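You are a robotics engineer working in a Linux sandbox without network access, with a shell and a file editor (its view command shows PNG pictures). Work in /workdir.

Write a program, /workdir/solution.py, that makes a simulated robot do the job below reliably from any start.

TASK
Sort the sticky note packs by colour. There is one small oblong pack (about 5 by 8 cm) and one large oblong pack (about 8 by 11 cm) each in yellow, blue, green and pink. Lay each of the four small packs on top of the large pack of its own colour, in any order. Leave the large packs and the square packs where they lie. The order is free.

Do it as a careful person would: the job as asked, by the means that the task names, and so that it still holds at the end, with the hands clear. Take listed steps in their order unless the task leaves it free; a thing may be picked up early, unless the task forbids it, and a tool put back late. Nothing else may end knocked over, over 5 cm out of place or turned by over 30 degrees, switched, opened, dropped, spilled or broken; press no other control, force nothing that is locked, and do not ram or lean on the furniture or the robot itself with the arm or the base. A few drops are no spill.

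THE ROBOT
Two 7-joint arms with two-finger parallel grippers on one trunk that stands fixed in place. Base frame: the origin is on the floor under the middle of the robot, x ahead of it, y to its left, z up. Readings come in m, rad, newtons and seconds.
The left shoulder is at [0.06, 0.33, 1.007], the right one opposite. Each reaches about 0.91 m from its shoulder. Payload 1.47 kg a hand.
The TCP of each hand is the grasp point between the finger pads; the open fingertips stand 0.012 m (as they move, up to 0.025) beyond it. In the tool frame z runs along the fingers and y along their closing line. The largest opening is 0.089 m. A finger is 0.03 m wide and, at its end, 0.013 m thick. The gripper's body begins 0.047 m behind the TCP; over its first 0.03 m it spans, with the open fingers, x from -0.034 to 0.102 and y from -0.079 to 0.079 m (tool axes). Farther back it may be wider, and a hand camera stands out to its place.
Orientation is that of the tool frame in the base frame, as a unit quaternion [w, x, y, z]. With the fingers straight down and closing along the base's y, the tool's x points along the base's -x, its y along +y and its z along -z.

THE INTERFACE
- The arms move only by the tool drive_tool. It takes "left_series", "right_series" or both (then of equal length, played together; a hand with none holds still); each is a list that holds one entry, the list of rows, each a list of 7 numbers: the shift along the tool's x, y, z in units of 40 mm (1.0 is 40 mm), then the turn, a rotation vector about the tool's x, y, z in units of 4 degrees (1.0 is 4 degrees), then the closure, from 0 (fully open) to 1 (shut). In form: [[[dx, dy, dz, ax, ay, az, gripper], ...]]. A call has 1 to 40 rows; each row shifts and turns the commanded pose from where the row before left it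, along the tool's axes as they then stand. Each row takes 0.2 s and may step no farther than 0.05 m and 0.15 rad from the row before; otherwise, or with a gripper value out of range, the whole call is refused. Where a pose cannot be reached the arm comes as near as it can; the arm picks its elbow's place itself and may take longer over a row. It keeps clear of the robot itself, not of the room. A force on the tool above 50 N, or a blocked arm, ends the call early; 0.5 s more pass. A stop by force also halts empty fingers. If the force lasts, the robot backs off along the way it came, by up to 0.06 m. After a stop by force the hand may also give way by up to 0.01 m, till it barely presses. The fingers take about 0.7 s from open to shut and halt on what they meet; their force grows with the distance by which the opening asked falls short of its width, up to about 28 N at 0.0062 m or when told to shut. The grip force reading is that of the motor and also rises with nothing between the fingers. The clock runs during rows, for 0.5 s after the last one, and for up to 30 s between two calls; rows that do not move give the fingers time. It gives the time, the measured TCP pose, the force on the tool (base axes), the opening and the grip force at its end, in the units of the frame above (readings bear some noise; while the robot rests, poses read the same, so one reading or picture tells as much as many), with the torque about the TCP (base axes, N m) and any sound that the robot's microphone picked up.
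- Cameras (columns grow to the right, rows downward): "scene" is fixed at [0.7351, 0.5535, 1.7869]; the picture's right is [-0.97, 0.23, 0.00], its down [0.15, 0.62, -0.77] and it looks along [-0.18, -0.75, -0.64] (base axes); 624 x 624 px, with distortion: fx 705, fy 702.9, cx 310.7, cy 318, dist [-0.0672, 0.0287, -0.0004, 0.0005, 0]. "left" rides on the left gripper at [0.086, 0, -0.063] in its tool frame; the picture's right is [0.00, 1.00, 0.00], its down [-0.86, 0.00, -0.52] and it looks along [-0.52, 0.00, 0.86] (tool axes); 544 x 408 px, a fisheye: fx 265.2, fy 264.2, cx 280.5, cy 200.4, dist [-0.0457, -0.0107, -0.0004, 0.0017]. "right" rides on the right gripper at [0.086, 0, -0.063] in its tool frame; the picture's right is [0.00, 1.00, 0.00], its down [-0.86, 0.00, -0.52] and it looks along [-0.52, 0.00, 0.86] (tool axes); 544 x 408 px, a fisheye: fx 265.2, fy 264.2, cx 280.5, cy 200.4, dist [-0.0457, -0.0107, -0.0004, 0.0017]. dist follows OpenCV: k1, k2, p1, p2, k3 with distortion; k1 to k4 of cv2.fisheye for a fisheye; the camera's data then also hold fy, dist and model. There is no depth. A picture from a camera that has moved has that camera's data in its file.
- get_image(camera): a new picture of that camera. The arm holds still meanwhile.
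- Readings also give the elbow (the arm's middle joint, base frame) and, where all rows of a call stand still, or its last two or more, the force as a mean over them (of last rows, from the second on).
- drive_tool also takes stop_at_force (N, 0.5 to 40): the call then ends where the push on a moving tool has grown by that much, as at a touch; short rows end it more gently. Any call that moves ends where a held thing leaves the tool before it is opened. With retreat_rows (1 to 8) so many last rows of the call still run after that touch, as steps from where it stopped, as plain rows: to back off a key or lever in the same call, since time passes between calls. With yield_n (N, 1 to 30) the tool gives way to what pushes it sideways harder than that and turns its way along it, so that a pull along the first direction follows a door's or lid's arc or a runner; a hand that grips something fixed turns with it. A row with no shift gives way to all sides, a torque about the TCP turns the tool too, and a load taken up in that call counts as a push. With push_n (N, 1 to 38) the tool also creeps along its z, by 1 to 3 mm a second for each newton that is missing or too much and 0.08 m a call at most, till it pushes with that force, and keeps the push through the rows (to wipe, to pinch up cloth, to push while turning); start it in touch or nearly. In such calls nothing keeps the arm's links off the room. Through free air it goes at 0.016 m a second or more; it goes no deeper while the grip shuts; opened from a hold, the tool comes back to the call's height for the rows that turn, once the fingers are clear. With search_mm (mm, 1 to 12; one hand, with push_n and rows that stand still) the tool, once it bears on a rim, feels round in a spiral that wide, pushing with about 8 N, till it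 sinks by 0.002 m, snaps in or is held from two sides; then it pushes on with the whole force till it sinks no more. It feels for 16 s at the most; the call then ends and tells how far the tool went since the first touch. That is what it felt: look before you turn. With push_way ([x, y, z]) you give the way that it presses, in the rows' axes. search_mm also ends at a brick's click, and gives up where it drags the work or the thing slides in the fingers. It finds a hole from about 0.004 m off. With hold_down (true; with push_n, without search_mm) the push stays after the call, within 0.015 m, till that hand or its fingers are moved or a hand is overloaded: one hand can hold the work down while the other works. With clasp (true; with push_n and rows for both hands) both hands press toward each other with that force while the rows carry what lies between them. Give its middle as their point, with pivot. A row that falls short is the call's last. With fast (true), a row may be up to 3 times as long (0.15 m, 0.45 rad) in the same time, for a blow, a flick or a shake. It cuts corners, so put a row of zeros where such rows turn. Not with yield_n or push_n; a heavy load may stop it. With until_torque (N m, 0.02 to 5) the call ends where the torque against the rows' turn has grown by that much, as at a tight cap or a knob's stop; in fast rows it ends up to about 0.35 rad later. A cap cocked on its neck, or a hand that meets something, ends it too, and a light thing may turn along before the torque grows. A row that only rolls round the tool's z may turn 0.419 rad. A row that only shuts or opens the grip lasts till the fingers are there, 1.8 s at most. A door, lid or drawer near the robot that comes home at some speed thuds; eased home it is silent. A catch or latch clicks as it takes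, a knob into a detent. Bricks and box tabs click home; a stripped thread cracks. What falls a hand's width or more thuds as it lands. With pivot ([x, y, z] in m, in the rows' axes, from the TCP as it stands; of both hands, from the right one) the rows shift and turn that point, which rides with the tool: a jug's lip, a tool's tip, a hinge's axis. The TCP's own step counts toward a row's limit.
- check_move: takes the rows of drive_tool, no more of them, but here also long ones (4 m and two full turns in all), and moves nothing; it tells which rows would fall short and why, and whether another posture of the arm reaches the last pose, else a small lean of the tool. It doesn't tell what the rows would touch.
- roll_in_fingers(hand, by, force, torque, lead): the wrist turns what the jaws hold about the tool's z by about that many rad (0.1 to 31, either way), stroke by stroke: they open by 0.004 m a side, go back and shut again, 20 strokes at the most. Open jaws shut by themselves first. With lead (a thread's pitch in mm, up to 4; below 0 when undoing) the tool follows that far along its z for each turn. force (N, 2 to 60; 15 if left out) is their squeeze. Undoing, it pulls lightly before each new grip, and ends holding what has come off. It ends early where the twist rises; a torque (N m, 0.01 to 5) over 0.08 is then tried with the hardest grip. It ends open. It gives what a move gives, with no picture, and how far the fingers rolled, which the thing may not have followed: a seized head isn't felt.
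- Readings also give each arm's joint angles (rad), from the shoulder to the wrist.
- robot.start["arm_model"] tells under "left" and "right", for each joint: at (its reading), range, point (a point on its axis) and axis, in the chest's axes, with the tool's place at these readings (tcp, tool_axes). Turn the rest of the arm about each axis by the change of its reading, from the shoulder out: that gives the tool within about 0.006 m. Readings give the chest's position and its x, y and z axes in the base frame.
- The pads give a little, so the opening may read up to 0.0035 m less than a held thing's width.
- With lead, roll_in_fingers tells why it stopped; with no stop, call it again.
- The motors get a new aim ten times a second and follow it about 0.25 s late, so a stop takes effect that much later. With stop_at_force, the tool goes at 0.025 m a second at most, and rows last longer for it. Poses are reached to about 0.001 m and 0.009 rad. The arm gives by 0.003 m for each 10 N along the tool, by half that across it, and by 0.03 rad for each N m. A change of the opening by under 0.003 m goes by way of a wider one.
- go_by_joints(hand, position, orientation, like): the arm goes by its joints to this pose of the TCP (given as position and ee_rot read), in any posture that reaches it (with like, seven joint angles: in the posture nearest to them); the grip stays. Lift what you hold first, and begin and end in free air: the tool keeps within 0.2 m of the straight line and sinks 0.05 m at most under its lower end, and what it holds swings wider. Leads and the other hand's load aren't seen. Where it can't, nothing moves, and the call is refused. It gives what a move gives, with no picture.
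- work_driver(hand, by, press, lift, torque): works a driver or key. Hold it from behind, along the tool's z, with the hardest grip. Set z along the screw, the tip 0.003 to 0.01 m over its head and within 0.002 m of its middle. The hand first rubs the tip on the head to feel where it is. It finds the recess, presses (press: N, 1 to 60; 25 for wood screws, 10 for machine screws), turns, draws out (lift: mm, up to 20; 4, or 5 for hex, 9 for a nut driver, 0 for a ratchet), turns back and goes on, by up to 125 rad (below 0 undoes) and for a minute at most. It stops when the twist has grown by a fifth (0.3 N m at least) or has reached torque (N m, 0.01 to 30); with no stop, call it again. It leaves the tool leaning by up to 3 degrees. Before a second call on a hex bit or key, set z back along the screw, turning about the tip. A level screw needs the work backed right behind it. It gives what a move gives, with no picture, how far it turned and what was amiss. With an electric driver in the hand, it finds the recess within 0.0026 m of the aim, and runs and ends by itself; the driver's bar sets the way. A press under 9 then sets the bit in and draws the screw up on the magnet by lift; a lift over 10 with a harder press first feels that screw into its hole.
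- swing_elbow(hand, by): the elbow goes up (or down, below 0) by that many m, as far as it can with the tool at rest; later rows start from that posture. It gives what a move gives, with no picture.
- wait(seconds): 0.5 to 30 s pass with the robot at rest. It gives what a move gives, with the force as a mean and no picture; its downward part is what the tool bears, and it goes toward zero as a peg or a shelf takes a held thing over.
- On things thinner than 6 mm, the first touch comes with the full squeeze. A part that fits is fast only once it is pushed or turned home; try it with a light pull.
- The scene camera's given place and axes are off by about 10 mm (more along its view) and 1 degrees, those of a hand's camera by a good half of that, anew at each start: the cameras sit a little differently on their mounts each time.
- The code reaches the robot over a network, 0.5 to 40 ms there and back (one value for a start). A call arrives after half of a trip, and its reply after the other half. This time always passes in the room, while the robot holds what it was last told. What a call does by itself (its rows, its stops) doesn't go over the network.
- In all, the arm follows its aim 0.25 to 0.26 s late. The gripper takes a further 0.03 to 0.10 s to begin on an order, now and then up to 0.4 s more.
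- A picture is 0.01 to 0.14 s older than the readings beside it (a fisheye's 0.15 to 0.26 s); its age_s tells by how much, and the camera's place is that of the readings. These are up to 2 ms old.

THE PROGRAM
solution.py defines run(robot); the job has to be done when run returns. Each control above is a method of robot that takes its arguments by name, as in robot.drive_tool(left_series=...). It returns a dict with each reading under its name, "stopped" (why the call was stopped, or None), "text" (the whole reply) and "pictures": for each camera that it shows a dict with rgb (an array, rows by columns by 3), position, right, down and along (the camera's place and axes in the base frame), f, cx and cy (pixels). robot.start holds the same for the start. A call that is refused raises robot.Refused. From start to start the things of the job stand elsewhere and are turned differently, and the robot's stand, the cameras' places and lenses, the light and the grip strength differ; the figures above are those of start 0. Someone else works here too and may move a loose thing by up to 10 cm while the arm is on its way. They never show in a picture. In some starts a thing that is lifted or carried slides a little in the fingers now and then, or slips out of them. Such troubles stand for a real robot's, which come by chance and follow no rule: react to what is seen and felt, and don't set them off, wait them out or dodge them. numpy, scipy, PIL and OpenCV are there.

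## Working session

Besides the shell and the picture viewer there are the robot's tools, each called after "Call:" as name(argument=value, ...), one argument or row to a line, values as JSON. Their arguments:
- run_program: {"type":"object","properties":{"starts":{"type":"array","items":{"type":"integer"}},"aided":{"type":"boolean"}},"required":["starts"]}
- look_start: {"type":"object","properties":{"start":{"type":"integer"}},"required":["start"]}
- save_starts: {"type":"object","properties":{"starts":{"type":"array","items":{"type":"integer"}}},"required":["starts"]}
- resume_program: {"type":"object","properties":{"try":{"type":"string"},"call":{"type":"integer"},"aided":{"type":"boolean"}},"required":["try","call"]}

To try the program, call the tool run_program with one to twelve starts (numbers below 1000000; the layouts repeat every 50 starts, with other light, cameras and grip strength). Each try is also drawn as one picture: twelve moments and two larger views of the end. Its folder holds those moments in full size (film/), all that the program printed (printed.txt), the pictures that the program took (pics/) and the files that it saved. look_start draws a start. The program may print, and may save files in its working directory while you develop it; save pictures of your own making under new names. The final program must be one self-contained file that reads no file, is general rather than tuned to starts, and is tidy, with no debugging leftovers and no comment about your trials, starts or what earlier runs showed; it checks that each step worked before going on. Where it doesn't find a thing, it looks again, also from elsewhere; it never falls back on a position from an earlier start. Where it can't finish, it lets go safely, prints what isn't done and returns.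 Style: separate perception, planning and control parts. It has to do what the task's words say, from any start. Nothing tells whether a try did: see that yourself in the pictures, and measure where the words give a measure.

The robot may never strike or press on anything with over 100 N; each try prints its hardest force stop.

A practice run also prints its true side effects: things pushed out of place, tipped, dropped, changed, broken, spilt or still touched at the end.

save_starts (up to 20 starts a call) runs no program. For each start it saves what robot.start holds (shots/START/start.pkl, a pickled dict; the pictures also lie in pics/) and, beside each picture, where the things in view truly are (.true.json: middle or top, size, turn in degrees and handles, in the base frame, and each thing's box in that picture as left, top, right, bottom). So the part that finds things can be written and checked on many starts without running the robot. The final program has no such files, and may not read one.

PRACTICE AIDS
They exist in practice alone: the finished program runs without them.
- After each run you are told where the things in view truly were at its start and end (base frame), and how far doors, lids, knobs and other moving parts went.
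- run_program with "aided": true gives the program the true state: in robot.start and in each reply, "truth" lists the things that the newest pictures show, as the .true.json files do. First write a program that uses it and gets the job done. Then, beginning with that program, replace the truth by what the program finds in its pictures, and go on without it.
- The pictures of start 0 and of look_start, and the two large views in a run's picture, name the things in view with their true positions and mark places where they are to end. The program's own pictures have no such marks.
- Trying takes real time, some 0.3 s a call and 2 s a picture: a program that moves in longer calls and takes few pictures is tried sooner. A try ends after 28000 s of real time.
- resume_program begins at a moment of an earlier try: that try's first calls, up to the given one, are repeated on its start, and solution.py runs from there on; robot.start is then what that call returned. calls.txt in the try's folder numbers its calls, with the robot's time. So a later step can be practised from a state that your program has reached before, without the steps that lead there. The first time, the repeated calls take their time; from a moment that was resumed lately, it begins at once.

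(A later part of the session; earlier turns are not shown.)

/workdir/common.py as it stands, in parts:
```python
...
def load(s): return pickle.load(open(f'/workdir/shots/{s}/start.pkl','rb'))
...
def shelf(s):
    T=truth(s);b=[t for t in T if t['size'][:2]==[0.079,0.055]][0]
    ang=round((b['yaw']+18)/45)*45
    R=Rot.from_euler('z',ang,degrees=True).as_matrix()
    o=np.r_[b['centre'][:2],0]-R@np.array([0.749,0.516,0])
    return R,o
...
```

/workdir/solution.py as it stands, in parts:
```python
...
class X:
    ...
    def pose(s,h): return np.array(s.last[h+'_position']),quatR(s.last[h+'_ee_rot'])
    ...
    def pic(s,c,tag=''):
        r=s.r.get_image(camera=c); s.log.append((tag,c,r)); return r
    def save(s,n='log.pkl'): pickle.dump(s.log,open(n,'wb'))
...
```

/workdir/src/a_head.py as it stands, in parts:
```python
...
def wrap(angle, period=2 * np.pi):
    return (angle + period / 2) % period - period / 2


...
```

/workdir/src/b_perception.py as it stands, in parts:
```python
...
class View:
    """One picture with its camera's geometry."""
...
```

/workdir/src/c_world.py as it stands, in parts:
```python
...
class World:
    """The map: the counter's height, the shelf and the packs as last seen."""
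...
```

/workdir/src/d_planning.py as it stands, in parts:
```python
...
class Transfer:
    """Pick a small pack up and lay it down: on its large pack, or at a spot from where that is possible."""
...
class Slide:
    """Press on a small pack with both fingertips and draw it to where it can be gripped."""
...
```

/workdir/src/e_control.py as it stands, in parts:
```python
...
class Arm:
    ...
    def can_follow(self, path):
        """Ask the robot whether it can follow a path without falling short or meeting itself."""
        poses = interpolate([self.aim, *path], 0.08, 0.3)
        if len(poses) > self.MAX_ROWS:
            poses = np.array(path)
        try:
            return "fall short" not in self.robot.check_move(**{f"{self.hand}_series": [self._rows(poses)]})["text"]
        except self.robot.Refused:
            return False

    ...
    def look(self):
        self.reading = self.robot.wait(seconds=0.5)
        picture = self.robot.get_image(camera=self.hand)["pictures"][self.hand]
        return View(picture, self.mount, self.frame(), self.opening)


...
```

```bash
cd /workdir && cat > hook.py <<'EOF'


# ---------------- development hook (never part of the final file) ----------------
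import copy as _copy, pickle as _pickle, time as _time, traceback as _tb
_run = run
_T = open("trace.txt", "w")
_LOG = []
_S = dict(t=0.0, depth=0, truth=None, n=0, calls=0)
_SZ = {(0.109,0.079):'pink',(0.108,0.079):'green',(0.111,0.079):'blue',(0.104,0.079):'yellow',(0.079,0.059):'pink',(0.079,0.055):'blue'}
def _f(x):
    if isinstance(x, np.ndarray) and x.shape == (6,):
        return "[%.3f %.3f %.4f|%.0f %.0f %.0f]" % (*x[:3], *(x[3:] / DEG))
    if isinstance(x, np.ndarray): return str(x.round(3))
    if isinstance(x, Pack): return f"{x.kind}-{x.colour}{_f(x.pose)}"
    if isinstance(x, Arm): return x.hand
    if isinstance(x, Transfer): return f"Transfer({x.hand} L{x.grasp.grip.lean/DEG:.0f} p{(x.grasp.grip.pinch*1000).round(1)} op{x.opening} c{x.grasp.cost:.1f} {_f(x.pose)} spot={_f(x.spot)})"
    if isinstance(x, Slide): return f"Slide({x.hand} {_f(x.pose)}->{_f(x.end)})"
    if isinstance(x, View): return f"view#{getattr(x,'n','?')}"
    if isinstance(x, Grasp): return "grasp"
    if isinstance(x, (list, tuple)): return "[" + " ".join(_f(y) if not isinstance(y, Pack) else y.kind[:2] + y.colour[0] for y in x) + "]"
    if isinstance(x, float): return f"{x:.4f}"
    return str(x)
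def _say(s):
    _T.write(f"{_S['t']:6.1f} c{_S['calls']:<4d}" + " " * _S['depth'] + s + "\n"); _T.flush()
class _Proxy:
    def __init__(s, r): s.r = r; s.start = r.start; s.Refused = r.Refused
    def __getattr__(s, name):
        def call(**kw):
            _S['calls'] += 1
            rep = getattr(s.r, name)(**kw)
            _S['t'] = rep.get('time_s', _S['t'])
            if name == 'get_image': _S['truth'] = rep.get('truth'); _S['pic'] = rep['pictures'][kw['camera']]; _S['cam'] = kw['camera']
            if rep.get('stopped'): _say(f"! {name} stopped: {rep['stopped'][:90]}")
            if name == 'check_move' and 'fall short' in rep['text']: _say("! check: " + rep['text'][:300].replace("\n", " "))
            _LOG.append(('call', name, kw, {k: v for k, v in rep.items() if k not in ('pictures', 'truth')}))
            return rep
        return call
def _errors(packs):
    T = _S['truth']
    if not T: return ''
    T = T['things'] if isinstance(T, dict) else T
    out = []
    for p in packs:
        c = [t for t in T if 'sticky' in t['name'] and t['name'].split()[0] == p.kind]
        if not c: out.append(f"{p.kind[:2]}{p.colour[0]}?"); continue
        t = min(c, key=lambda t: np.hypot(*(p.xy - t['centre'][:2])))
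        out.append(f"{p.kind[:2]}{p.colour[0]}:{1000*np.hypot(*(p.xy - t['centre'][:2])):.0f}/{1000*(p.pose[2]-.005-t['centre'][2]):.0f}/{wrap(p.heading/DEG-t['yaw'],90):.0f}")
    return ' '.join(out)
def _trace(cls, name):
    f = getattr(cls, name)
    def g(self, *a, **k):
        _say(f"> {name}({', '.join([_f(x) for x in a] + [f'{n}={_f(v)}' for n, v in k.items()])})"); _S['depth'] += 1; t0 = _time.process_time()
        try:
            r = f(self, *a, **k)
        except Setback as e:
            _S['depth'] -= 1; _say(f"< {name} RAISED {e}"); raise
        _S['depth'] -= 1
        dt = _time.process_time() - t0
        if r is not None or dt > 5: _say(f"< {name} {_f(r)}" + (f" cpu{dt:.0f}" if dt > 2 else ""))
        return r
    setattr(cls, name, g)
_vi = View.__init__
def _vinit(self, picture, mount, tool=None, opening=None):
    _vi(self, picture, mount, tool, opening); self.n = _S['n']; _S['n'] += 1
    _LOG.append(('view', self.n, dict(picture=picture, mount=mount, tool=tool, opening=opening, truth=_S['truth'])))
View.__init__ = _vinit
_up = World.update
def _update(self, view, held=()):
    before = _copy.deepcopy(self)
    r = _up(self, view, held)
    _LOG.append(('update', view.n, dict(before=before.__dict__ | dict(packs=[p.__dict__ for p in before.packs], shelf=before.shelf.__dict__), held=[p.__dict__ for p in held], after=[_copy.deepcopy(p.__dict__) for p in self.packs], mount=view.mount.__dict__)))
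    gone = {(p.kind, p.colour) for p in before.packs if p.kind != 'square'} - {(p.kind, p.colour) for p in self.packs}
    _say(f"update view#{view.n} n={len(self.packs)} {_errors(list(r) + list(held)) or _f(r)}" + (f" GONE {gone}" if gone else ""))
    return r
World.update = _update
for _n in "travel park look_at calibrate sketch survey check_stack next_step descend slide pick look_in_hand carry bring_to_large lay_down release set_down_nearby sort".split(): _trace(Job, _n)
_trace(World, "recover")
_ji = Job.__init__
def _jinit(self, robot): _ji(self, robot); _S['job'] = self
Job.__init__ = _jinit
def run(robot):
    t0 = _time.process_time()
    try:
        _run(_Proxy(robot))
    except Exception:
        print(_tb.format_exc()[-1500:]); _say(_tb.format_exc())
    finally:
        w = _S['job'].world
        _say(f"height {w.height:.4f} " + " ".join(f"{h}:{np.round(a.mount.turn,4)} {np.round(a.mount.shift,4)} {a.mount.bloom:.2f}" for h, a in _S['job'].arms.items()))
        if w.shelf: _say(str({k: _f(v) for k, v in w.shelf.__dict__.items()}))
        for e in _LOG:
            if e[0] == 'view': e[2]['mount'] = dict(e[2]['mount'].__dict__)
        _pickle.dump(_LOG, open("log.pkl", "wb"))
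        print(f"t={_S['t']:.0f}s cpu={_time.process_time()-t0:.0f}s calls={_S['calls']} views={_S['n']} h={w.height:.4f}")
EOF
cat > build.sh <<'EOF'
#!/bin/sh
cd /workdir
cat src/[a-e]_*.py > solution.py
[ "$1" = dev ] && cat hook.py >> solution.py
python3 -c "import ast;ast.parse(open('solution.py').read())"
EOF
chmod +x build.sh && ./build.sh dev && python3 - <<'EOF'
import pickle
L=pickle.load(open('/workdir/runs/005_start26/log.pkl','rb'))
for tag,cam,r in L[:3]:
    print(tag,cam,list(r.keys()))
    if 'truth' in r: print(type(r['truth']), str(r['truth'])[:400])
EOF
```

```text
predrag right ['stopped', 'text', 'taken', 'truth', 'pictures']
<class 'list'> [{'name': 'small sticky note pack', 'centre': [0.527, -0.115, 0.925], 'size': [0.084, 0.054, 0.01], 'yaw': 100.0, 'tilt': 0, 'foot_top_z': [0.92, 0.93]}, {'name': 'large sticky note pack', 'centre': [0.693, -0.561, 0.925], 'size': [0.104, 0.079, 0.01], 'yaw': -129.0, 'tilt': 0, 'foot_top_z': [0.92, 0.93]}, {'name': 'small sticky note pack', 'centre': [0.789, -0.483, 0.933], 'size': [0.079, 0.055, 
press right ['stopped', 'text', 'taken', 'truth', 'pictures']
<class 'list'> [{'name': 'small sticky note pack', 'centre': [0.527, -0.115, 0.925], 'size': [0.084, 0.054, 0.01], 'yaw': 100.0, 'tilt': 0, 'foot_top_z': [0.92, 0.93]}, {'name': 'large sticky note pack', 'centre': [0.693, -0.561, 0.925], 'size': [0.104, 0.079, 0.01], 'yaw': -129.0, 'tilt': 0, 'foot_top_z': [0.92, 0.93]}, {'name': 'small sticky note pack', 'centre': [0.789, -0.483, 0.933], 'size': [0.079, 0.055, 
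dragged right ['stopped', 'text', 'taken', 'truth', 'pictures']
<class 'list'> [{'name': 'small sticky note pack', 'centre': [0.527, -0.115, 0.925], 'size': [0.084, 0.054, 0.01], 'yaw': 100.0, 'tilt': 0, 'foot_top_z': [0.92, 0.93]}, {'name': 'large sticky note pack', 'centre': [0.693, -0.561, 0.925], 'size': [0.104, 0.079, 0.01], 'yaw': -129.0, 'tilt': 0, 'foot_top_z': [0.92, 0.93]}, {'name': 'small sticky note pack', 'centre': [0.789, -0.483, 0.933], 'size': [0.079, 0.055, 
```

Call:
run_program(
  starts=[3],
  aided=true,
)

```text
start 3: the program ran to its end; ended at 173 s after 136 calls; force stops 0; side effects: none; picture: runs/007_start3/film.png
truly, at the start (base frame, m): small sticky note pack middle [0.385, 0.588, 0.925], turned 11.0 degrees; large sticky note pack middle [0.737, 0.393, 0.925], turned -84.0 degrees; small sticky note pack middle [0.749, 0.516, 0.933], turned -18.0 degrees; large sticky note pack middle [0.738, 0.272, 0.925], turned -86.0 degrees; small sticky note pack middle [0.743, 0.617, 0.925], turned -4.0 degrees; large sticky note pack middle [0.736, 0.138, 0.925], turned -93.0 degrees; small sticky note pack middle [0.243, 0.644, 0.925], turned 124.0 degrees; large sticky note pack middle [0.732, 0.019, 0.925], turned -94.0 degrees; square sticky note pack middle [0.438, 0.709, 0.925], turned -73.0 degrees; square sticky note pack middle [0.565, 0.149, 0.925], turned -94.0 degrees; square sticky note pack middle [0.419, 0.832, 0.925], turned -111.0 degrees; square sticky note pack middle [0.691, 0.55, 0.925], turned -105.0 degrees; face mask pouch middle [0.586, -0.188, 1.003], turned -94.0 degrees; square sticky note pack middle [0.635, 0.019, 0.925], turned -93.0 degrees; face mask pouch middle [0.637, -0.171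, 0.998], turned -92.0 degrees; square sticky note pack middle [0.633, 0.267, 0.925], turned -81.0 degrees
truly, at the end (base frame, m): small sticky note pack middle [0.742, 0.394, 0.935], turned 5.0 degrees; large sticky note pack middle [0.737, 0.393, 0.925], turned -84.0 degrees; small sticky note pack middle [0.739, 0.276, 0.935], turned 4.0 degrees; large sticky note pack middle [0.738, 0.272, 0.925], turned -86.0 degrees; small sticky note pack middle [0.734, 0.139, 0.935], turned -3.0 degrees; large sticky note pack middle [0.737, 0.138, 0.925], turned -93.0 degrees; small sticky note pack middle [0.732, 0.013, 0.935], turned -14.0 degrees; large sticky note pack middle [0.732, 0.019, 0.925], turned -94.0 degrees; arm sleeve pack middle [0.586, -0.482, 1.035], turned -93.0 degrees; arm sleeve pack middle [0.61, -0.426, 1.016], turned -92.0 degrees; arm sleeve pack middle [0.633, -0.436, 0.998], turned -96.0 degrees; face mask pouch middle [0.592, -0.296, 1.001], turned -98.0 degrees; arm sleeve pack middle [0.666, -0.621, 1.045], turned -85.0 degrees; arm sleeve pack middle [0.666, -0.601, 1.024], turned -91.0 degrees; arm sleeve pack middle [0.662, -0.592, 1.002], turned -88.0 degrees; square sticky note pack middle [0.438, 0.709, 0.925], turned -73.0 degrees
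Done: each small pack lies on the large pack of its colour.
t=173s cpu=31s calls=136 views=25 h=0.9203
```

View /workdir/runs/007_start3/film.png

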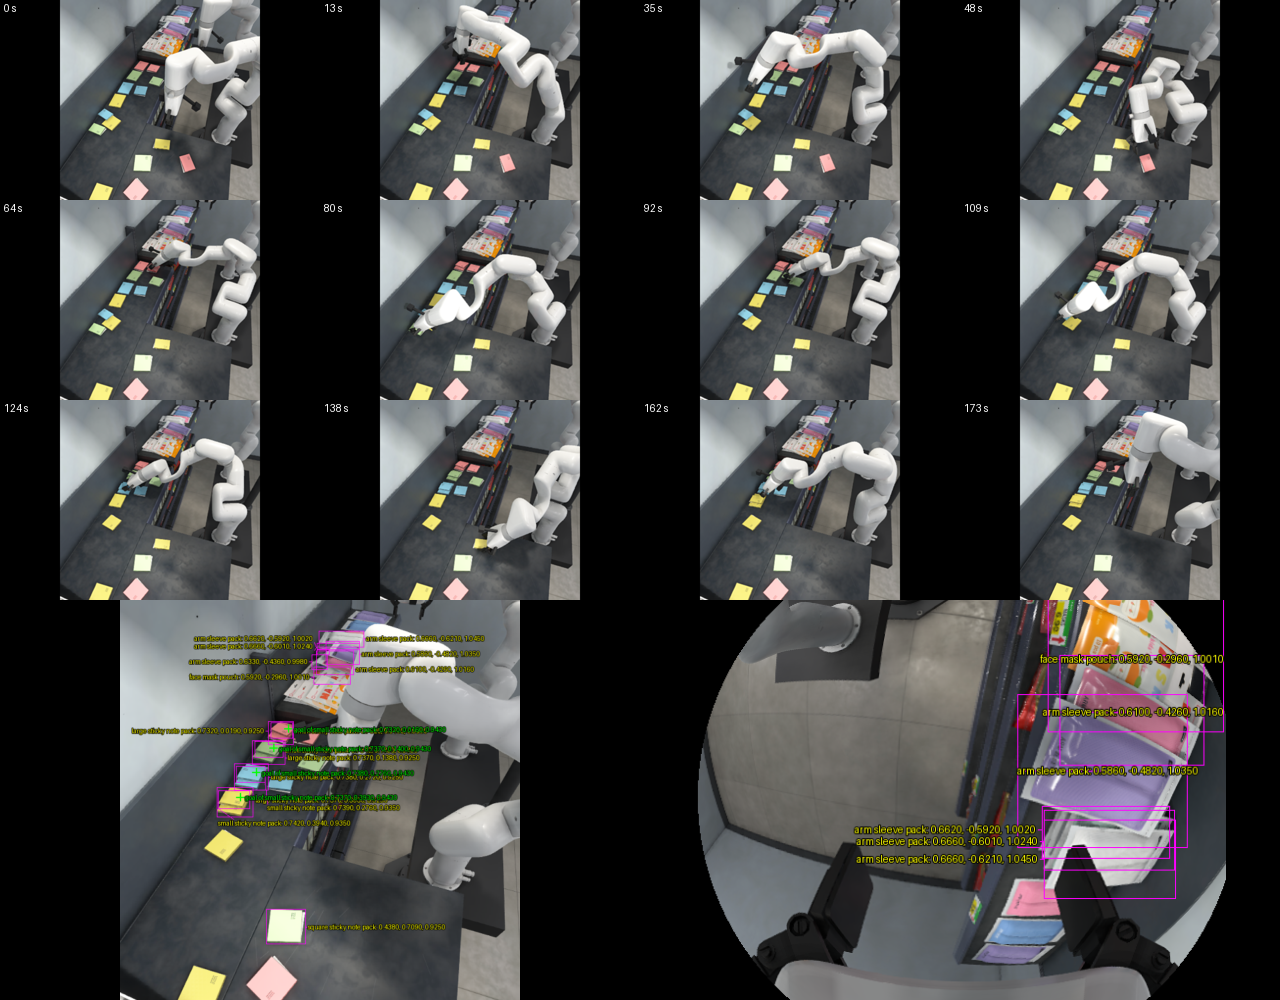

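```bash
cd /workdir && cut -c1-220 runs/007_start3/trace.txt
```

```text
   0.0 c0   > survey()
   0.0 c0    > sketch()
   0.0 c0    > park(right)
   0.0 c0     > travel(right, [0.386 -0.482 1.2100|100 0 0], 0.0890)
   7.8 c2    > calibrate(left)
   7.8 c2     > travel(left, [0.646 0.206 1.1115|50 0 -15], 0.0890)
  13.0 c6     > travel(left, [0.651 0.274 1.0656|-55 0 -30], 0.0890)
  17.8 c10    > travel(left, [0.548 0.243 1.1179|-10 0 -48], 0.0890)
  20.9 c14   < calibrate [view#3 view#4 view#5] cpu7
  20.9 c14   > look_at([0.752 0.155], 0.3600)
  20.9 c14    > travel(left, [0.658 0.178 1.1525|-14 0 -35], 0.0890)
  30.6 c18   < look_at view#6
  30.6 c18   > look_at([0.759 0.517], 0.3600)
  30.6 c18    > travel(left, [0.665 0.492 1.1525|15 0 -35], 0.0890)
  36.4 c22   < look_at view#7
  36.4 c22   > look_at([0.323 0.622], 0.3600)
  36.4 c22    > travel(left, [0.257 0.549 1.1525|48 0 -35], 0.0890)
  42.1 c26   < look_at view#8
  42.1 c26   update view#6 n=9 lag:2/0/0 lay:2/0/0 lap:5/0/0 lab:5/0/0
  42.1 c26   update view#7 n=9 smb:0/1/0 sqy:297/0/-32 lay:1/0/0 lab:2/0/1 smg:3/-0/1
  42.1 c26   update view#8 n=10 smy:3/0/0 smp:3/0/0 sqp:129/0/-38
  42.1 c26  < survey None cpu17
  42.1 c26  > sort(pink)
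  42.1 c26   > next_step(small-pink[0.240 0.643 0.9303|124 -0 0], large-pink[0.732 0.014 0.9303|86 -0 -0])
  42.1 c26   < next_step Transfer(left L40 p[ 0.  0. -9.] op0.078 c0.3 [0.240 0.643 0.9213|124 -0 -40] spot=None)
  42.1 c26   > travel(left, [0.260 0.614 0.9763|124 0 -40], 0.0890)
  48.8 c30   update view#9 n=10 smp:3/0/1 sqp:7/0/1
  48.8 c30   > next_step(small-pink[0.241 0.642 0.9304|125 -0 -0], large-pink[0.732 0.014 0.9303|86 -0 -0])
  48.8 c30   < next_step Transfer(left L40 p[ 0.  0. -9.] op0.078 c0.3 [0.241 0.642 0.9214|125 -0 -40] spot=None)
  48.8 c30   > pick(left, grasp, small-pink[0.241 0.642 0.9304|125 -0 -0])
  48.8 c30    > descend(left, grasp, 0.0030, [[0.241 0.642 0.9314|125 -0 -40] [0.241 0.642 0.9533|125 0 -40]])
  53.4 c33     ! drive_tool stopped: stopped in row 9 (left hand): the force on the tool changed by as much as was asked; the c
  53.4 c33    < descend -0.0014
  56.5 c36   > bring_to_large(left, pink)
  56.5 c36    > carry(left, [0.732 0.014 0.9403|-14 0 0])
  63.5 c38    > look_in_hand(left, pink)
  64.5 c40     update view#10 n=9 lag:3/0/0 lab:8/0/1 lap:3/0/0 smp:3/-1/0
  64.5 c40    < look_in_hand [lag lab lap]
  64.5 c40   < bring_to_large [0.732 0.016 0.9404|-14 0 0]
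  64.5 c40   > lay_down(left, pink, [0.732 0.016 0.9404|-14 0 0])
  69.5 c43    ! drive_tool stopped: stopped in row 7 (left hand): the force on the tool changed by as much as was asked; the c
  69.5 c43    > release(left, pink)
  72.4 c45   > check_stack(pink)
  72.4 c45    > look_at([0.732 0.016], 0.2000, aside=0.0900)
  72.4 c45     > travel(left, [0.671 0.135 0.9925|-25 0 -35], 0.0890)
  75.2 c49    < look_at view#11
  75.2 c49    update view#11 n=11 smp:2/1/0 lap:5/0/0 lag:2/0/-0 lab:6/0/1 lay:4/0/1 sqp:6/0/0
  75.2 c49   < check_stack True
  75.2 c49  < sort True cpu2
  75.2 c49  > sort(green)
  75.2 c49   > next_step(small-green[0.746 0.617 0.9297|177 0 -2], large-green[0.735 0.140 0.9303|87 -0 0])
  75.2 c49   < next_step Transfer(left L50 p[ 8.   0.  -8.6] op0.078 c1.2 [0.753 0.617 0.9207|-3 -0 -48] spot=None)
  75.2 c49   > travel(left, [0.718 0.619 0.9757|-3 0 -48], 0.0890)
  80.4 c53   update view#12 n=11 smb:2/-1/0 smg:2/2/1
  80.4 c53   > next_step(small-green[0.745 0.617 0.9321|177 0 0], large-green[0.735 0.140 0.9303|87 -0 0])
  80.4 c53   < next_step Transfer(left L50 p[ 8.  0. -9.] op0.078 c1.0 [0.753 0.616 0.9231|-3 -0 -50] spot=None)
  80.4 c53   > pick(left, grasp, small-green[0.745 0.617 0.9321|177 0 0])
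  80.4 c53    > descend(left, grasp, 0.0030, [[0.749 0.616 0.9331|-3 -0 -50] [0.743 0.616 0.9533|-3 0 -50]])
  85.1 c56     ! drive_tool stopped: stopped in row 9 (left hand): the force on the tool changed by as much as was asked; the c
  85.1 c56    < descend -0.0000
  88.2 c59   > bring_to_large(left, green)
  88.2 c59    > carry(left, [0.735 0.140 0.9403|-3 0 0])
  92.1 c61    > look_in_hand(left, green)
  93.1 c63     update view#13 n=10 smp:2/1/0 lag:2/0/0 sqp:6/0/0 lay:4/0/0 lab:6/0/1 lap:5/0/0 smg:1/4/0
  93.1 c63    < look_in_hand [smp lag sqp lay lab lap]
  93.1 c63   < bring_to_large [0.736 0.140 0.9403|-3 0 0]
  93.1 c63   > lay_down(left, green, [0.736 0.140 0.9403|-3 0 0])
  97.6 c66    ! drive_tool stopped: stopped in row 5 (left hand): the force on the tool changed by as much as was asked; the c
  97.6 c66    > release(left, green)
 100.0 c68   > check_stack(green)
 100.0 c68    > look_at([0.736 0.14 ], 0.2000, aside=0.0900)
 100.0 c68     > travel(left, [0.670 0.248 0.9925|-16 0 -35], 0.0890)
 102.5 c72    < look_at view#14
 102.5 c72    update view#14 n=11 smp:2/1/0 smg:3/1/1 smb:2/1/1 lag:1/0/0 sqp:6/0/0 lab:4/0/0 lap:5/0/0 lay:2/0/0
 102.5 c72   < check_stack True
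 102.5 c72  < sort True cpu3
 102.5 c72  > sort(blue)
 102.5 c72   > next_step(small-blue[0.749 0.518 0.9384|163 4 -7], large-blue[0.738 0.276 0.9303|94 -0 0])
 102.5 c72   < next_step Transfer(left L50 p[-16.   0.  -9.] op0.078 c1.0 [0.732 0.522 0.9313|-17 -4 -43] spot=None)
 102.5 c72   > travel(left, [0.699 0.533 0.9863|-17 0 -43], 0.0890)
 106.8 c76   update view#15 n=12 smb:1/3/0 lay:2/0/0 lab:0/0/1 sqb:6/0/1
 106.8 c76   > next_step(small-blue[0.749 0.517 0.9404|162 -1 -7], large-blue[0.738 0.272 0.9303|95 0 -0])
 106.8 c76   < next_step Transfer(left L50 p[-8.  0. -9.] op0.078 c0.9 [0.740 0.519 0.9324|-18 1 -43] spot=None)
 106.8 c76   > pick(left, grasp, small-blue[0.749 0.517 0.9404|162 -1 -7])
 106.8 c76    > descend(left, grasp, 0.0030, [[0.737 0.519 0.9424|-18 1 -43] [0.731 0.519 0.9533|-18 0 -50]])
 114.9 c82   > bring_to_large(left, blue)
 114.9 c82    > carry(left, [0.738 0.272 0.9403|5 0 0])
 117.5 c84    > look_in_hand(left, blue)
 118.5 c86     update view#16 n=11 smp:2/1/0 smg:3/1/1 lay:2/0/0 lab:4/0/0 lag:1/0/0 smb:1/1/1
 118.5 c86    < look_in_hand [smp smg lay lab lag]
 118.5 c86   < bring_to_large [0.738 0.276 0.9403|4 0 0]
 118.5 c86   > lay_down(left, blue, [0.738 0.276 0.9403|4 0 0])
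 122.9 c89    ! drive_tool stopped: stopped in row 6 (left hand): the force on the tool changed by as much as was asked; the c
 122.9 c89    > release(left, blue)
 125.1 c91   > check_stack(blue)
 125.1 c91    > look_at([0.738 0.276], 0.2000, aside=0.0900)
 125.1 c91     > travel(left, [0.670 0.371 0.9925|-5 0 -35], 0.0890)
 127.4 c95    < look_at view#17
 127.4 c95    update view#17 n=12 smg:3/1/1 smb:1/3/1 sqy:5/0/1 lag:1/0/0 lay:0/0/0 lab:2/0/1
 127.4 c95   < check_stack True
 127.4 c95  < sort True cpu3
 127.4 c95  > sort(yellow)
 127.4 c95   > next_step(small-yellow[0.382 0.588 0.9303|11 0 -0], large-yellow[0.737 0.393 0.9304|96 -0 -0])
 127.4 c95   < next_step Transfer(left L40 p[-8.  0. -9.] op0.078 c0.5 [0.374 0.586 0.9213|11 0 -40] spot=None)
 127.4 c95   > travel(left, [0.340 0.579 0.9763|11 0 -40], 0.0890)
 131.8 c99   update view#18 n=13 sqp:5/0/0 smy:4/0/0 sqg:3/0/0
 131.8 c99   > next_step(small-yellow[0.381 0.587 0.9304|11 -0 -0], large-yellow[0.737 0.393 0.9304|96 -0 -0])
 131.8 c99   < next_step Transfer(left L40 p[-8.  0. -9.] op0.078 c0.5 [0.373 0.586 0.9214|11 -0 -40] spot=None)
 131.8 c99   > pick(left, grasp, small-yellow[0.381 0.587 0.9304|11 -0 -0])
 131.8 c99    > descend(left, grasp, 0.0030, [[0.373 0.586 0.9314|11 -0 -40] [0.373 0.586 0.9533|11 0 -40]])
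 140.1 c105  > bring_to_large(left, yellow)
 140.1 c105   > carry(left, [0.737 0.393 0.9404|6 0 0])
 143.8 c107   > look_in_hand(left, yellow)
 144.8 c109    update view#19 n=12 smb:1/1/1 smg:3/1/1 lay:0/0/0 sqb:4/0/1 lab:2/0/1 sqy:5/0/1 smy:4/-0/1
 144.8 c109   < look_in_hand [smb smg lay sqb lab sqy]
 144.8 c109  < bring_to_large [0.737 0.393 0.9404|6 0 0]
 144.8 c109  > lay_down(left, yellow, [0.737 0.393 0.9404|6 0 0])
 149.9 c112   ! drive_tool stopped: stopped in row 7 (left hand): the force on the tool changed by as much as was asked; the c
 149.9 c112   > release(left, yellow)
 152.1 c114  > check_stack(yellow)
 152.1 c114   > look_at([0.737 0.393], 0.2000, aside=0.0900)
 152.1 c114    > travel(left, [0.670 0.477 0.9925|5 0 -35], 0.0890)
 155.1 c118   < look_at view#20
 155.1 c118   update view#20 n=13 smb:3/3/1 smy:3/3/1 lay:1/0/0 sqy:3/0/1 lab:2/0/1
 155.1 c118  < check_stack True
 155.1 c118 < sort True cpu2
 155.1 c118 > check_stack(yellow)
 155.1 c118  > look_at([0.737 0.392], 0.2000, aside=0.0900)
 155.1 c118   > travel(left, [0.669 0.476 0.9925|5 0 -35], 0.0890)
 158.2 c122  < look_at view#21
 158.2 c122  update view#21 n=13 smy:4/3/2 smb:1/4/1 lab:2/0/1 sqy:3/0/1 lay:1/0/0
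 158.2 c122 < check_stack True
 158.2 c122 > check_stack(blue)
 158.2 c122  > look_at([0.739 0.274], 0.2000, aside=0.0900)
 158.2 c122   > travel(left, [0.671 0.369 0.9925|-5 0 -35], 0.0890)
 161.2 c126  < look_at view#22
 161.2 c126  update view#22 n=13 smb:1/3/1 smg:3/1/1 lab:2/0/1 sqy:3/0/1 lay:1/0/0 lag:1/0/0
 161.2 c126 < check_stack True
 161.2 c126 > check_stack(green)
 161.2 c126  > look_at([0.737 0.139], 0.2000, aside=0.0900)
 161.2 c126   > travel(left, [0.671 0.247 0.9925|-16 0 -35], 0.0890)
 164.7 c130  < look_at view#23
 164.7 c130  update view#23 n=13 smy:4/1/0 smb:2/1/0 smp:2/1/0 smg:3/1/1 sqy:3/0/1 lay:1/0/0 sqp:6/0/0 lab:5/0/0 lap:5/0/0 lag:1/0/0
 164.7 c130 < check_stack True
 164.7 c130 > check_stack(pink)
 164.7 c130  > look_at([0.731 0.014], 0.2000, aside=0.0900)
 164.7 c130   > travel(left, [0.670 0.134 0.9925|-25 0 -35], 0.0890)
 168.7 c134  < look_at view#24
 168.7 c134  update view#24 n=13 smp:2/1/0 smg:2/1/-0 smb:3/0/1 smy:5/-1/-1 sqp:5/0/0 lag:3/0/-0 lap:4/0/0
 168.7 c134 < check_stack True
 168.7 c134 > park(left)
 168.7 c134  > travel(left, [0.386 0.482 1.2103|25 0 -15], 0.0890)
 173.3 c136 > park(right)
 173.3 c136 height 0.9203 left:[-0.0084 -0.0007 -0.0008] [-0.0047  0.0043 -0.0083] 0.55 right:[0. 0. 0.] [0. 0. 0.] 0.00
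 173.3 c136 {'doubt': '0.0000', 'along_axis': '[0.012 1.   ]', 'inward': '[ 1.    -0.012]', 'panel': '0.7886', 'start': '-0.0395', 'length': '0.9350', 'table_start': '0.6317', 'table_depth': '0.5566'}
```

Call:
run_program(
  starts=[1,14,17,25,26,9],
  aided=true,
)

```text
start 1: the program ran to its end; ended at 330 s after 314 calls; force stops 0; side effects: none; picture: runs/008_start1/film.png
truly, at the start (base frame, m): small sticky note pack middle [0.434, 0.595, 0.925], turned 20.0 degrees; large sticky note pack middle [0.737, 0.393, 0.925], turned -84.0 degrees; small sticky note pack middle [0.749, 0.516, 0.933], turned -18.0 degrees; large sticky note pack middle [0.738, 0.272, 0.925], turned -86.0 degrees; small sticky note pack middle [0.707, 0.662, 0.925], turned -19.0 degrees; large sticky note pack middle [0.736, 0.138, 0.925], turned -93.0 degrees; small sticky note pack middle [0.275, 0.687, 0.925], turned -83.0 degrees; large sticky note pack middle [0.732, 0.019, 0.925], turned -94.0 degrees; square sticky note pack middle [0.565, 0.149, 0.925], turned -94.0 degrees; square sticky note pack middle [0.635, 0.019, 0.925], turned -93.0 degrees; face mask pouch middle [0.586, -0.188, 1.003], turned -94.0 degrees; face mask pouch middle [0.637, -0.171, 0.998], turned -92.0 degrees; square sticky note pack middle [0.633, 0.267, 0.925], turned -81.0 degrees; face mask pouch middle [0.676, -0.178, 0.996], turned -93.0 degrees; square sticky note pack middle [0.438, 0.709, 0.925], turned -73.0 degrees; face mask pouch middle [0.592, -0.296, 1.001], turned -98.0 degrees
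truly, at the end (base frame, m): small sticky note pack middle [0.743, 0.392, 0.935], turned 6.0 degrees; large sticky note pack middle [0.738, 0.392, 0.925], turned -84.0 degrees; small sticky note pack middle [0.74, 0.277, 0.935], turned 5.0 degrees; large sticky note pack middle [0.739, 0.272, 0.925], turned -85.0 degrees; small sticky note pack middle [0.734, 0.14, 0.935], turned -3.0 degrees; large sticky note pack middle [0.736, 0.138, 0.925], turned -93.0 degrees; small sticky note pack middle [0.735, 0.019, 0.935], turned 166.0 degrees; large sticky note pack middle [0.732, 0.019, 0.925], turned -94.0 degrees; arm sleeve pack middle [0.586, -0.482, 1.035], turned -93.0 degrees; arm sleeve pack middle [0.61, -0.426, 1.016], turned -92.0 degrees; arm sleeve pack middle [0.633, -0.436, 0.998], turned -96.0 degrees; face mask pouch middle [0.592, -0.296, 1.001], turned -98.0 degrees; arm sleeve pack middle [0.666, -0.621, 1.045], turned -85.0 degrees; arm sleeve pack middle [0.666, -0.601, 1.024], turned -91.0 degrees; arm sleeve pack middle [0.662, -0.592, 1.002], turned -88.0 degrees; square sticky note pack middle [0.438, 0.709, 0.925], turned -73.0 degrees
pink: the pack slipped out of the fingers
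green: a pack is no longer where it was
yellow: a pack is no longer where it was
yellow: the pack slipped out of the fingers
yellow: the fingers did not close on the pack
yellow: a pack is no longer where it was
Not done: no small pack was seen on its large pack for green.
t=330s cpu=61s calls=314 views=61 h=0.9202

start 14: the program ran to its end; ended at 284 s after 223 calls; force stops 0; side effects: none; picture: runs/008_start14/film.png
truly, at the start (base frame, m): small sticky note pack middle [0.643, 0.393, 0.925], turned 125.0 degrees; large sticky note pack middle [0.887, 0.194, 0.925], turned -84.0 degrees; small sticky note pack middle [0.899, 0.316, 0.933], turned -18.0 degrees; large sticky note pack middle [0.888, 0.072, 0.925], turned -85.0 degrees; small sticky note pack middle [0.893, 0.417, 0.925], turned -4.0 degrees; large sticky note pack middle [0.861, -0.053, 0.925], turned 2.0 degrees; small sticky note pack middle [0.462, 0.452, 0.925], turned 94.0 degrees; large sticky note pack middle [0.882, -0.181, 0.925], turned -94.0 degrees; square sticky note pack middle [0.587, 0.509, 0.925], turned -73.0 degrees
truly, at the end (base frame, m): small sticky note pack middle [0.887, 0.194, 0.935], turned -174.0 degrees; large sticky note pack middle [0.886, 0.194, 0.925], turned -84.0 degrees; small sticky note pack middle [0.888, 0.075, 0.935], turned 4.0 degrees; large sticky note pack middle [0.888, 0.072, 0.925], turned -86.0 degrees; small sticky note pack middle [0.857, -0.056, 0.935], turned 22.0 degrees; large sticky note pack middle [0.861, -0.053, 0.925], turned 2.0 degrees; small sticky note pack middle [0.883, -0.187, 0.935], turned -14.0 degrees; large sticky note pack middle [0.883, -0.181, 0.925], turned -94.0 degrees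; square sticky note pack middle [0.587, 0.509, 0.925], turned -73.0 degrees; square sticky note pack middle [0.569, 0.632, 0.925], turned -111.0 degrees; face mask pouch middle [0.743, -0.496, 1.001], turned -98.0 degrees; face mask pouch middle [0.736, -0.388, 1.003], turned -94.0 degrees; arm sleeve pack middle [0.736, -0.682, 1.035], turned -93.0 degrees; arm sleeve pack middle [0.76, -0.626, 1.016], turned -92.0 degrees
green: no clear way to the pack's place
yellow: stopped in row 9 (left hand): the arm was blocked; the commanded pose is now the measured one
yellow: stopped in row 2 (left hand): the arm was blocked; the commanded pose is now the measured one
yellow: stopped in row 2 (left hand): the arm was blocked (forearm on something outside); the commanded pose is now the measured one
yellow: stopped in row 6 (left hand): the arm was blocked (forearm on something outside); the commanded pose is now the measured one
yellow: a finger landed on something
Done: each small pack lies on the large pack of its colour.
t=284s cpu=45s calls=223 views=34 h=0.9201

start 17: the program ran to its end; ended at 407 s after 323 calls; force stops 0; side effects: notes yellow s1 was pushed out of place; picture: runs/008_start17/film.png
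truly, at the start (base frame, m): small sticky note pack middle [0.631, -0.113, 0.925], turned -130.0 degrees; large sticky note pack middle [0.752, -0.471, 0.925], turned 121.0 degrees; small sticky note pack middle [0.859, -0.412, 0.933], turned -63.0 degrees; large sticky note pack middle [0.679, -0.577, 0.925], turned -130.0 degrees; small sticky note pack middle [0.936, -0.282, 0.925], turned -63.0 degrees; large sticky note pack middle [0.583, -0.67, 0.925], turned -138.0 degrees; small sticky note pack middle [0.678, 0.029, 0.925], turned 129.0 degrees; large sticky note pack middle [0.496, -0.752, 0.925], turned -139.0 degrees; square sticky note pack middle [0.47, -0.541, 0.925], turned -139.0 degrees; square sticky note pack middle [0.602, -0.506, 0.925], turned -126.0 degrees; bottle cap middle [0.473, -0.509, 0.826], turned -139.0 degrees; bottle cap middle [0.429, -0.554, 0.826], turned -130.0 degrees; bottle cap middle [0.518, -0.464, 0.826], turned -134.0 degrees; square sticky note pack middle [0.427, -0.683, 0.925], turned -138.0 degrees; bottle cap middle [0.563, -0.42, 0.826], turned -136.0 degrees; bottle cap middle [0.524, -0.533, 0.826], turned -131.0 degrees
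truly, at the end (base frame, m): small sticky note pack middle [0.751, -0.471, 0.935], turned 141.0 degrees; large sticky note pack middle [0.752, -0.472, 0.925], turned 121.0 degrees; small sticky note pack middle [0.683, -0.576, 0.935], turned -42.0 degrees; large sticky note pack middle [0.679, -0.578, 0.925], turned -130.0 degrees; small sticky note pack middle [0.585, -0.668, 0.935], turned -48.0 degrees; large sticky note pack middle [0.583, -0.67, 0.925], turned -138.0 degrees; small sticky note pack middle [0.498, -0.752, 0.935], turned 122.0 degrees; large sticky note pack middle [0.497, -0.753, 0.925], turned -139.0 degrees; square sticky note pack middle [0.47, -0.541, 0.925], turned -139.0 degrees; square sticky note pack middle [0.448, -0.669, 0.925], turned -136.0 degrees; square sticky note pack middle [0.602, -0.506, 0.925], turned -126.0 degrees; face mask pouch middle [0.246, -0.795, 1.003], turned -139.0 degrees; bottle cap middle [0.429, -0.554, 0.826], turned -130.0 degrees; bottle cap middle [0.473, -0.509, 0.826], turned -139.0 degrees; face mask pouch middle [0.294, -0.819, 0.998], turned -137.0 degrees; bottle cap middle [0.384, -0.599, 0.826], turned -135.0 degrees
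pink: no clear way there
pink: no clear way there
pink: no clear way there
pink: no clear way there
pink: no clear way there
pink: no clear way there
pink: the pack slipped out of the fingers
pink: a pack is no longer where it was
blue: a pack is no longer where it was
yellow: the fingers did not close on the pack
yellow: a pack is no longer where it was
yellow: the pack slipped out of the fingers
Done: each small pack lies on the large pack of its colour.
t=407s cpu=109s calls=323 views=59 h=0.9199

start 25: the program ran to its end; ended at 207 s after 158 calls; force stops 0; side effects: none; picture: runs/008_start25/film.png
truly, at the start (base frame, m): small sticky note pack middle [0.6, -0.459, 0.925], turned -113.0 degrees; large sticky note pack middle [0.394, -0.737, 0.925], turned -174.0 degrees; small sticky note pack middle [0.516, -0.749, 0.933], turned -108.0 degrees; large sticky note pack middle [0.272, -0.738, 0.925], turned -175.0 degrees; small sticky note pack middle [0.663, -0.711, 0.925], turned -180.0 degrees; large sticky note pack middle [0.142, -0.71, 0.925], turned 100.0 degrees; small sticky note pack middle [0.73, -0.275, 0.925], turned -114.0 degrees; large sticky note pack middle [0.019, -0.732, 0.925], turned 176.0 degrees; square sticky note pack middle [0.149, -0.565, 0.925], turned 176.0 degrees; square sticky note pack middle [0.267, -0.633, 0.925], turned -171.0 degrees; bottle cap middle [0.301, -0.545, 0.826], turned 179.0 degrees; bottle cap middle [0.365, -0.545, 0.826], turned -177.0 degrees; bottle cap middle [0.238, -0.545, 0.826], turned -179.0 degrees; bottle cap middle [0.174, -0.545, 0.826], turned 176.0 degrees; bottle cap middle [0.258, -0.597, 0.826], turned 180.0 degrees; bottle cap middle [0.193, -0.597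, 0.826], turned -176.0 degrees
truly, at the end (base frame, m): small sticky note pack middle [0.392, -0.734, 0.935], turned 95.0 degrees; large sticky note pack middle [0.394, -0.737, 0.925], turned -174.0 degrees; small sticky note pack middle [0.276, -0.738, 0.935], turned -95.0 degrees; large sticky note pack middle [0.273, -0.738, 0.925], turned -176.0 degrees; small sticky note pack middle [0.14, -0.714, 0.935], turned 70.0 degrees; large sticky note pack middle [0.142, -0.71, 0.925], turned 100.0 degrees; small sticky note pack middle [0.019, -0.736, 0.935], turned 46.0 degrees; large sticky note pack middle [0.019, -0.732, 0.925], turned 176.0 degrees; square sticky note pack middle [0.267, -0.633, 0.925], turned -171.0 degrees; square sticky note pack middle [0.149, -0.565, 0.925], turned 176.0 degrees; square sticky note pack middle [0.551, -0.691, 0.925], turned 165.0 degrees; bottle cap middle [0.365, -0.545, 0.826], turned -177.0 degrees; bottle cap middle [0.301, -0.545, 0.826], turned 179.0 degrees; bottle cap middle [0.238, -0.545, 0.826], turned -179.0 degrees; bottle cap middle [0.258, -0.597, 0.826], turned 180.0 degrees; square sticky note pack middle [0.709, -0.437, 0.925], turned -163.0 degrees
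green: a pack is no longer where it was
Done: each small pack lies on the large pack of its colour.
t=207s cpu=37s calls=158 views=30 h=0.9184

start 26: the program ran to its end; ended at 286 s after 229 calls; force stops 0; side effects: none; picture: runs/008_start26/film.png
truly, at the start (base frame, m): small sticky note pack middle [0.527, -0.115, 0.925], turned 100.0 degrees; large sticky note pack middle [0.693, -0.561, 0.925], turned -129.0 degrees; small sticky note pack middle [0.789, -0.483, 0.933], turned -63.0 degrees; large sticky note pack middle [0.609, -0.648, 0.925], turned -130.0 degrees; small sticky note pack middle [0.893, -0.363, 0.925], turned 58.0 degrees; large sticky note pack middle [0.512, -0.741, 0.925], turned -138.0 degrees; small sticky note pack middle [0.655, 0.039, 0.925], turned -156.0 degrees; large sticky note pack middle [0.425, -0.822, 0.925], turned -139.0 degrees; square sticky note pack middle [0.399, -0.612, 0.925], turned -139.0 degrees; square sticky note pack middle [0.531, -0.577, 0.925], turned -126.0 degrees; bottle cap middle [0.448, -0.535, 0.826], turned -134.0 degrees; bottle cap middle [0.403, -0.58, 0.826], turned -139.0 degrees; square sticky note pack middle [0.356, -0.754, 0.925], turned -138.0 degrees; bottle cap middle [0.493, -0.49, 0.826], turned -136.0 degrees; bottle cap middle [0.358, -0.625, 0.826], turned -130.0 degrees; bottle cap middle [0.537, -0.445, 0.826], turned -132.0 degrees
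truly, at the end (base frame, m): small sticky note pack middle [0.696, -0.563, 0.935], turned -39.0 degrees; large sticky note pack middle [0.694, -0.561, 0.925], turned -129.0 degrees; small sticky note pack middle [0.611, -0.646, 0.935], turned -41.0 degrees; large sticky note pack middle [0.609, -0.648, 0.925], turned -130.0 degrees; small sticky note pack middle [0.514, -0.738, 0.935], turned -49.0 degrees; large sticky note pack middle [0.513, -0.742, 0.925], turned -138.0 degrees; small sticky note pack middle [0.426, -0.823, 0.935], turned 121.0 degrees; large sticky note pack middle [0.426, -0.823, 0.925], turned -139.0 degrees; square sticky note pack middle [0.399, -0.612, 0.925], turned -139.0 degrees; square sticky note pack middle [0.531, -0.577, 0.925], turned -126.0 degrees; bottle cap middle [0.448, -0.535, 0.826], turned -134.0 degrees; square sticky note pack middle [0.356, -0.754, 0.925], turned -138.0 degrees; bottle cap middle [0.403, -0.58, 0.826], turned -139.0 degrees; bottle cap middle [0.493, -0.49, 0.826], turned -136.0 degrees; bottle cap middle [0.358, -0.625, 0.826], turned -130.0 degrees; bottle cap middle [0.537, -0.445, 0.826], turned -132.0 degrees
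pink: the pack slipped out of the fingers
green: a pack is no longer where it was
yellow: the pack slipped out of the fingers
yellow: the pack slipped out of the fingers
Done: each small pack lies on the large pack of its colour.
t=286s cpu=55s calls=229 views=39 h=0.9195

start 9: the program ran to its end; ended at 309 s after 294 calls; force stops 0; side effects: none; picture: runs/008_start9/film.png
truly, at the start (base frame, m): small sticky note pack middle [0.398, 0.582, 0.925], turned -61.0 degrees; large sticky note pack middle [0.687, 0.393, 0.925], turned -84.0 degrees; small sticky note pack middle [0.699, 0.516, 0.933], turned -18.0 degrees; large sticky note pack middle [0.688, 0.272, 0.925], turned -86.0 degrees; small sticky note pack middle [0.693, 0.617, 0.925], turned -4.0 degrees; large sticky note pack middle [0.686, 0.138, 0.925], turned -93.0 degrees; small sticky note pack middle [0.234, 0.671, 0.925], turned 82.0 degrees; large sticky note pack middle [0.682, 0.019, 0.925], turned -94.0 degrees; square sticky note pack middle [0.515, 0.149, 0.925], turned -94.0 degrees; square sticky note pack middle [0.585, 0.019, 0.925], turned -93.0 degrees; face mask pouch middle [0.536, -0.188, 1.003], turned -94.0 degrees; face mask pouch middle [0.587, -0.171, 0.998], turned -92.0 degrees; face mask pouch middle [0.626, -0.178, 0.996], turned -93.0 degrees; square sticky note pack middle [0.388, 0.709, 0.925], turned -73.0 degrees; square sticky note pack middle [0.641, 0.55, 0.925], turned -105.0 degrees; square sticky note pack middle [0.583, 0.267, 0.925], turned -81.0 degrees
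truly, at the end (base frame, m): small sticky note pack middle [0.684, 0.392, 0.935], turned -173.0 degrees; large sticky note pack middle [0.687, 0.39, 0.925], turned -83.0 degrees; small sticky note pack middle [0.69, 0.277, 0.935], turned 5.0 degrees; large sticky note pack middle [0.688, 0.272, 0.925], turned -86.0 degrees; small sticky note pack middle [0.684, 0.14, 0.935], turned -3.0 degrees; large sticky note pack middle [0.686, 0.138, 0.925], turned -93.0 degrees; small sticky note pack middle [0.682, 0.017, 0.935], turned -13.0 degrees; large sticky note pack middle [0.682, 0.019, 0.925], turned -94.0 degrees; arm sleeve pack middle [0.536, -0.482, 1.035], turned -93.0 degrees; arm sleeve pack middle [0.56, -0.426, 1.016], turned -92.0 degrees; arm sleeve pack middle [0.583, -0.436, 0.998], turned -96.0 degrees; face mask pouch middle [0.542, -0.296, 1.001], turned -98.0 degrees; arm sleeve pack middle [0.616, -0.621, 1.045], turned -85.0 degrees; arm sleeve pack middle [0.616, -0.601, 1.024], turned -91.0 degrees; arm sleeve pack middle [0.612, -0.592, 1.002], turned -88.0 degrees; face mask pouch middle [0.638, -0.393, 0.985], turned -90.0 degrees
green: stopped in row 13 (left hand): the arm was blocked (forearm on something outside); the commanded pose is now the measured one
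green: stopped in row 2 (left hand): the arm was blocked (forearm on something outside); the commanded pose is now the measured one
green: stopped in row 3 (left hand): the arm was blocked (forearm on something outside); the commanded pose is now the measured one
green: stopped in row 4 (left hand): the arm was blocked (forearm on something outside); the commanded pose is now the measured one
green: stopped in row 1 (left hand): the arm was blocked (forearm on something outside); the commanded pose is now the measured one
green: stopped in row 4 (left hand): the arm was blocked (forearm on something outside); the commanded pose is now the measured one
green: stopped in row 3 (left hand): the arm was blocked (forearm on something outside); the commanded pose is now the measured one
green: stopped in row 4 (left hand): the arm was blocked (forearm on something outside); the commanded pose is now the measured one
green: a finger landed on something
green: stopped in row 2 (left hand): the arm was blocked (forearm on something outside); the commanded pose is now the measured one
green: stopped in row 6 (left hand): the arm was blocked (forearm on something outside); the commanded pose is now the measured one
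green: stopped in row 2 (left hand): the arm was blocked; the commanded pose is now the measured one
green: a finger landed on something
green: stopped in row 6 (left hand): the arm was blocked (forearm on something outside); the commanded pose is now the measured one
green: the pack slipped out of the fingers
green: the arm fell short
green: a pack is no longer where it was
blue: the pack slipped out of the fingers
Done: each small pack lies on the large pack of its colour.
t=309s cpu=53s calls=294 views=50 h=0.9205
```

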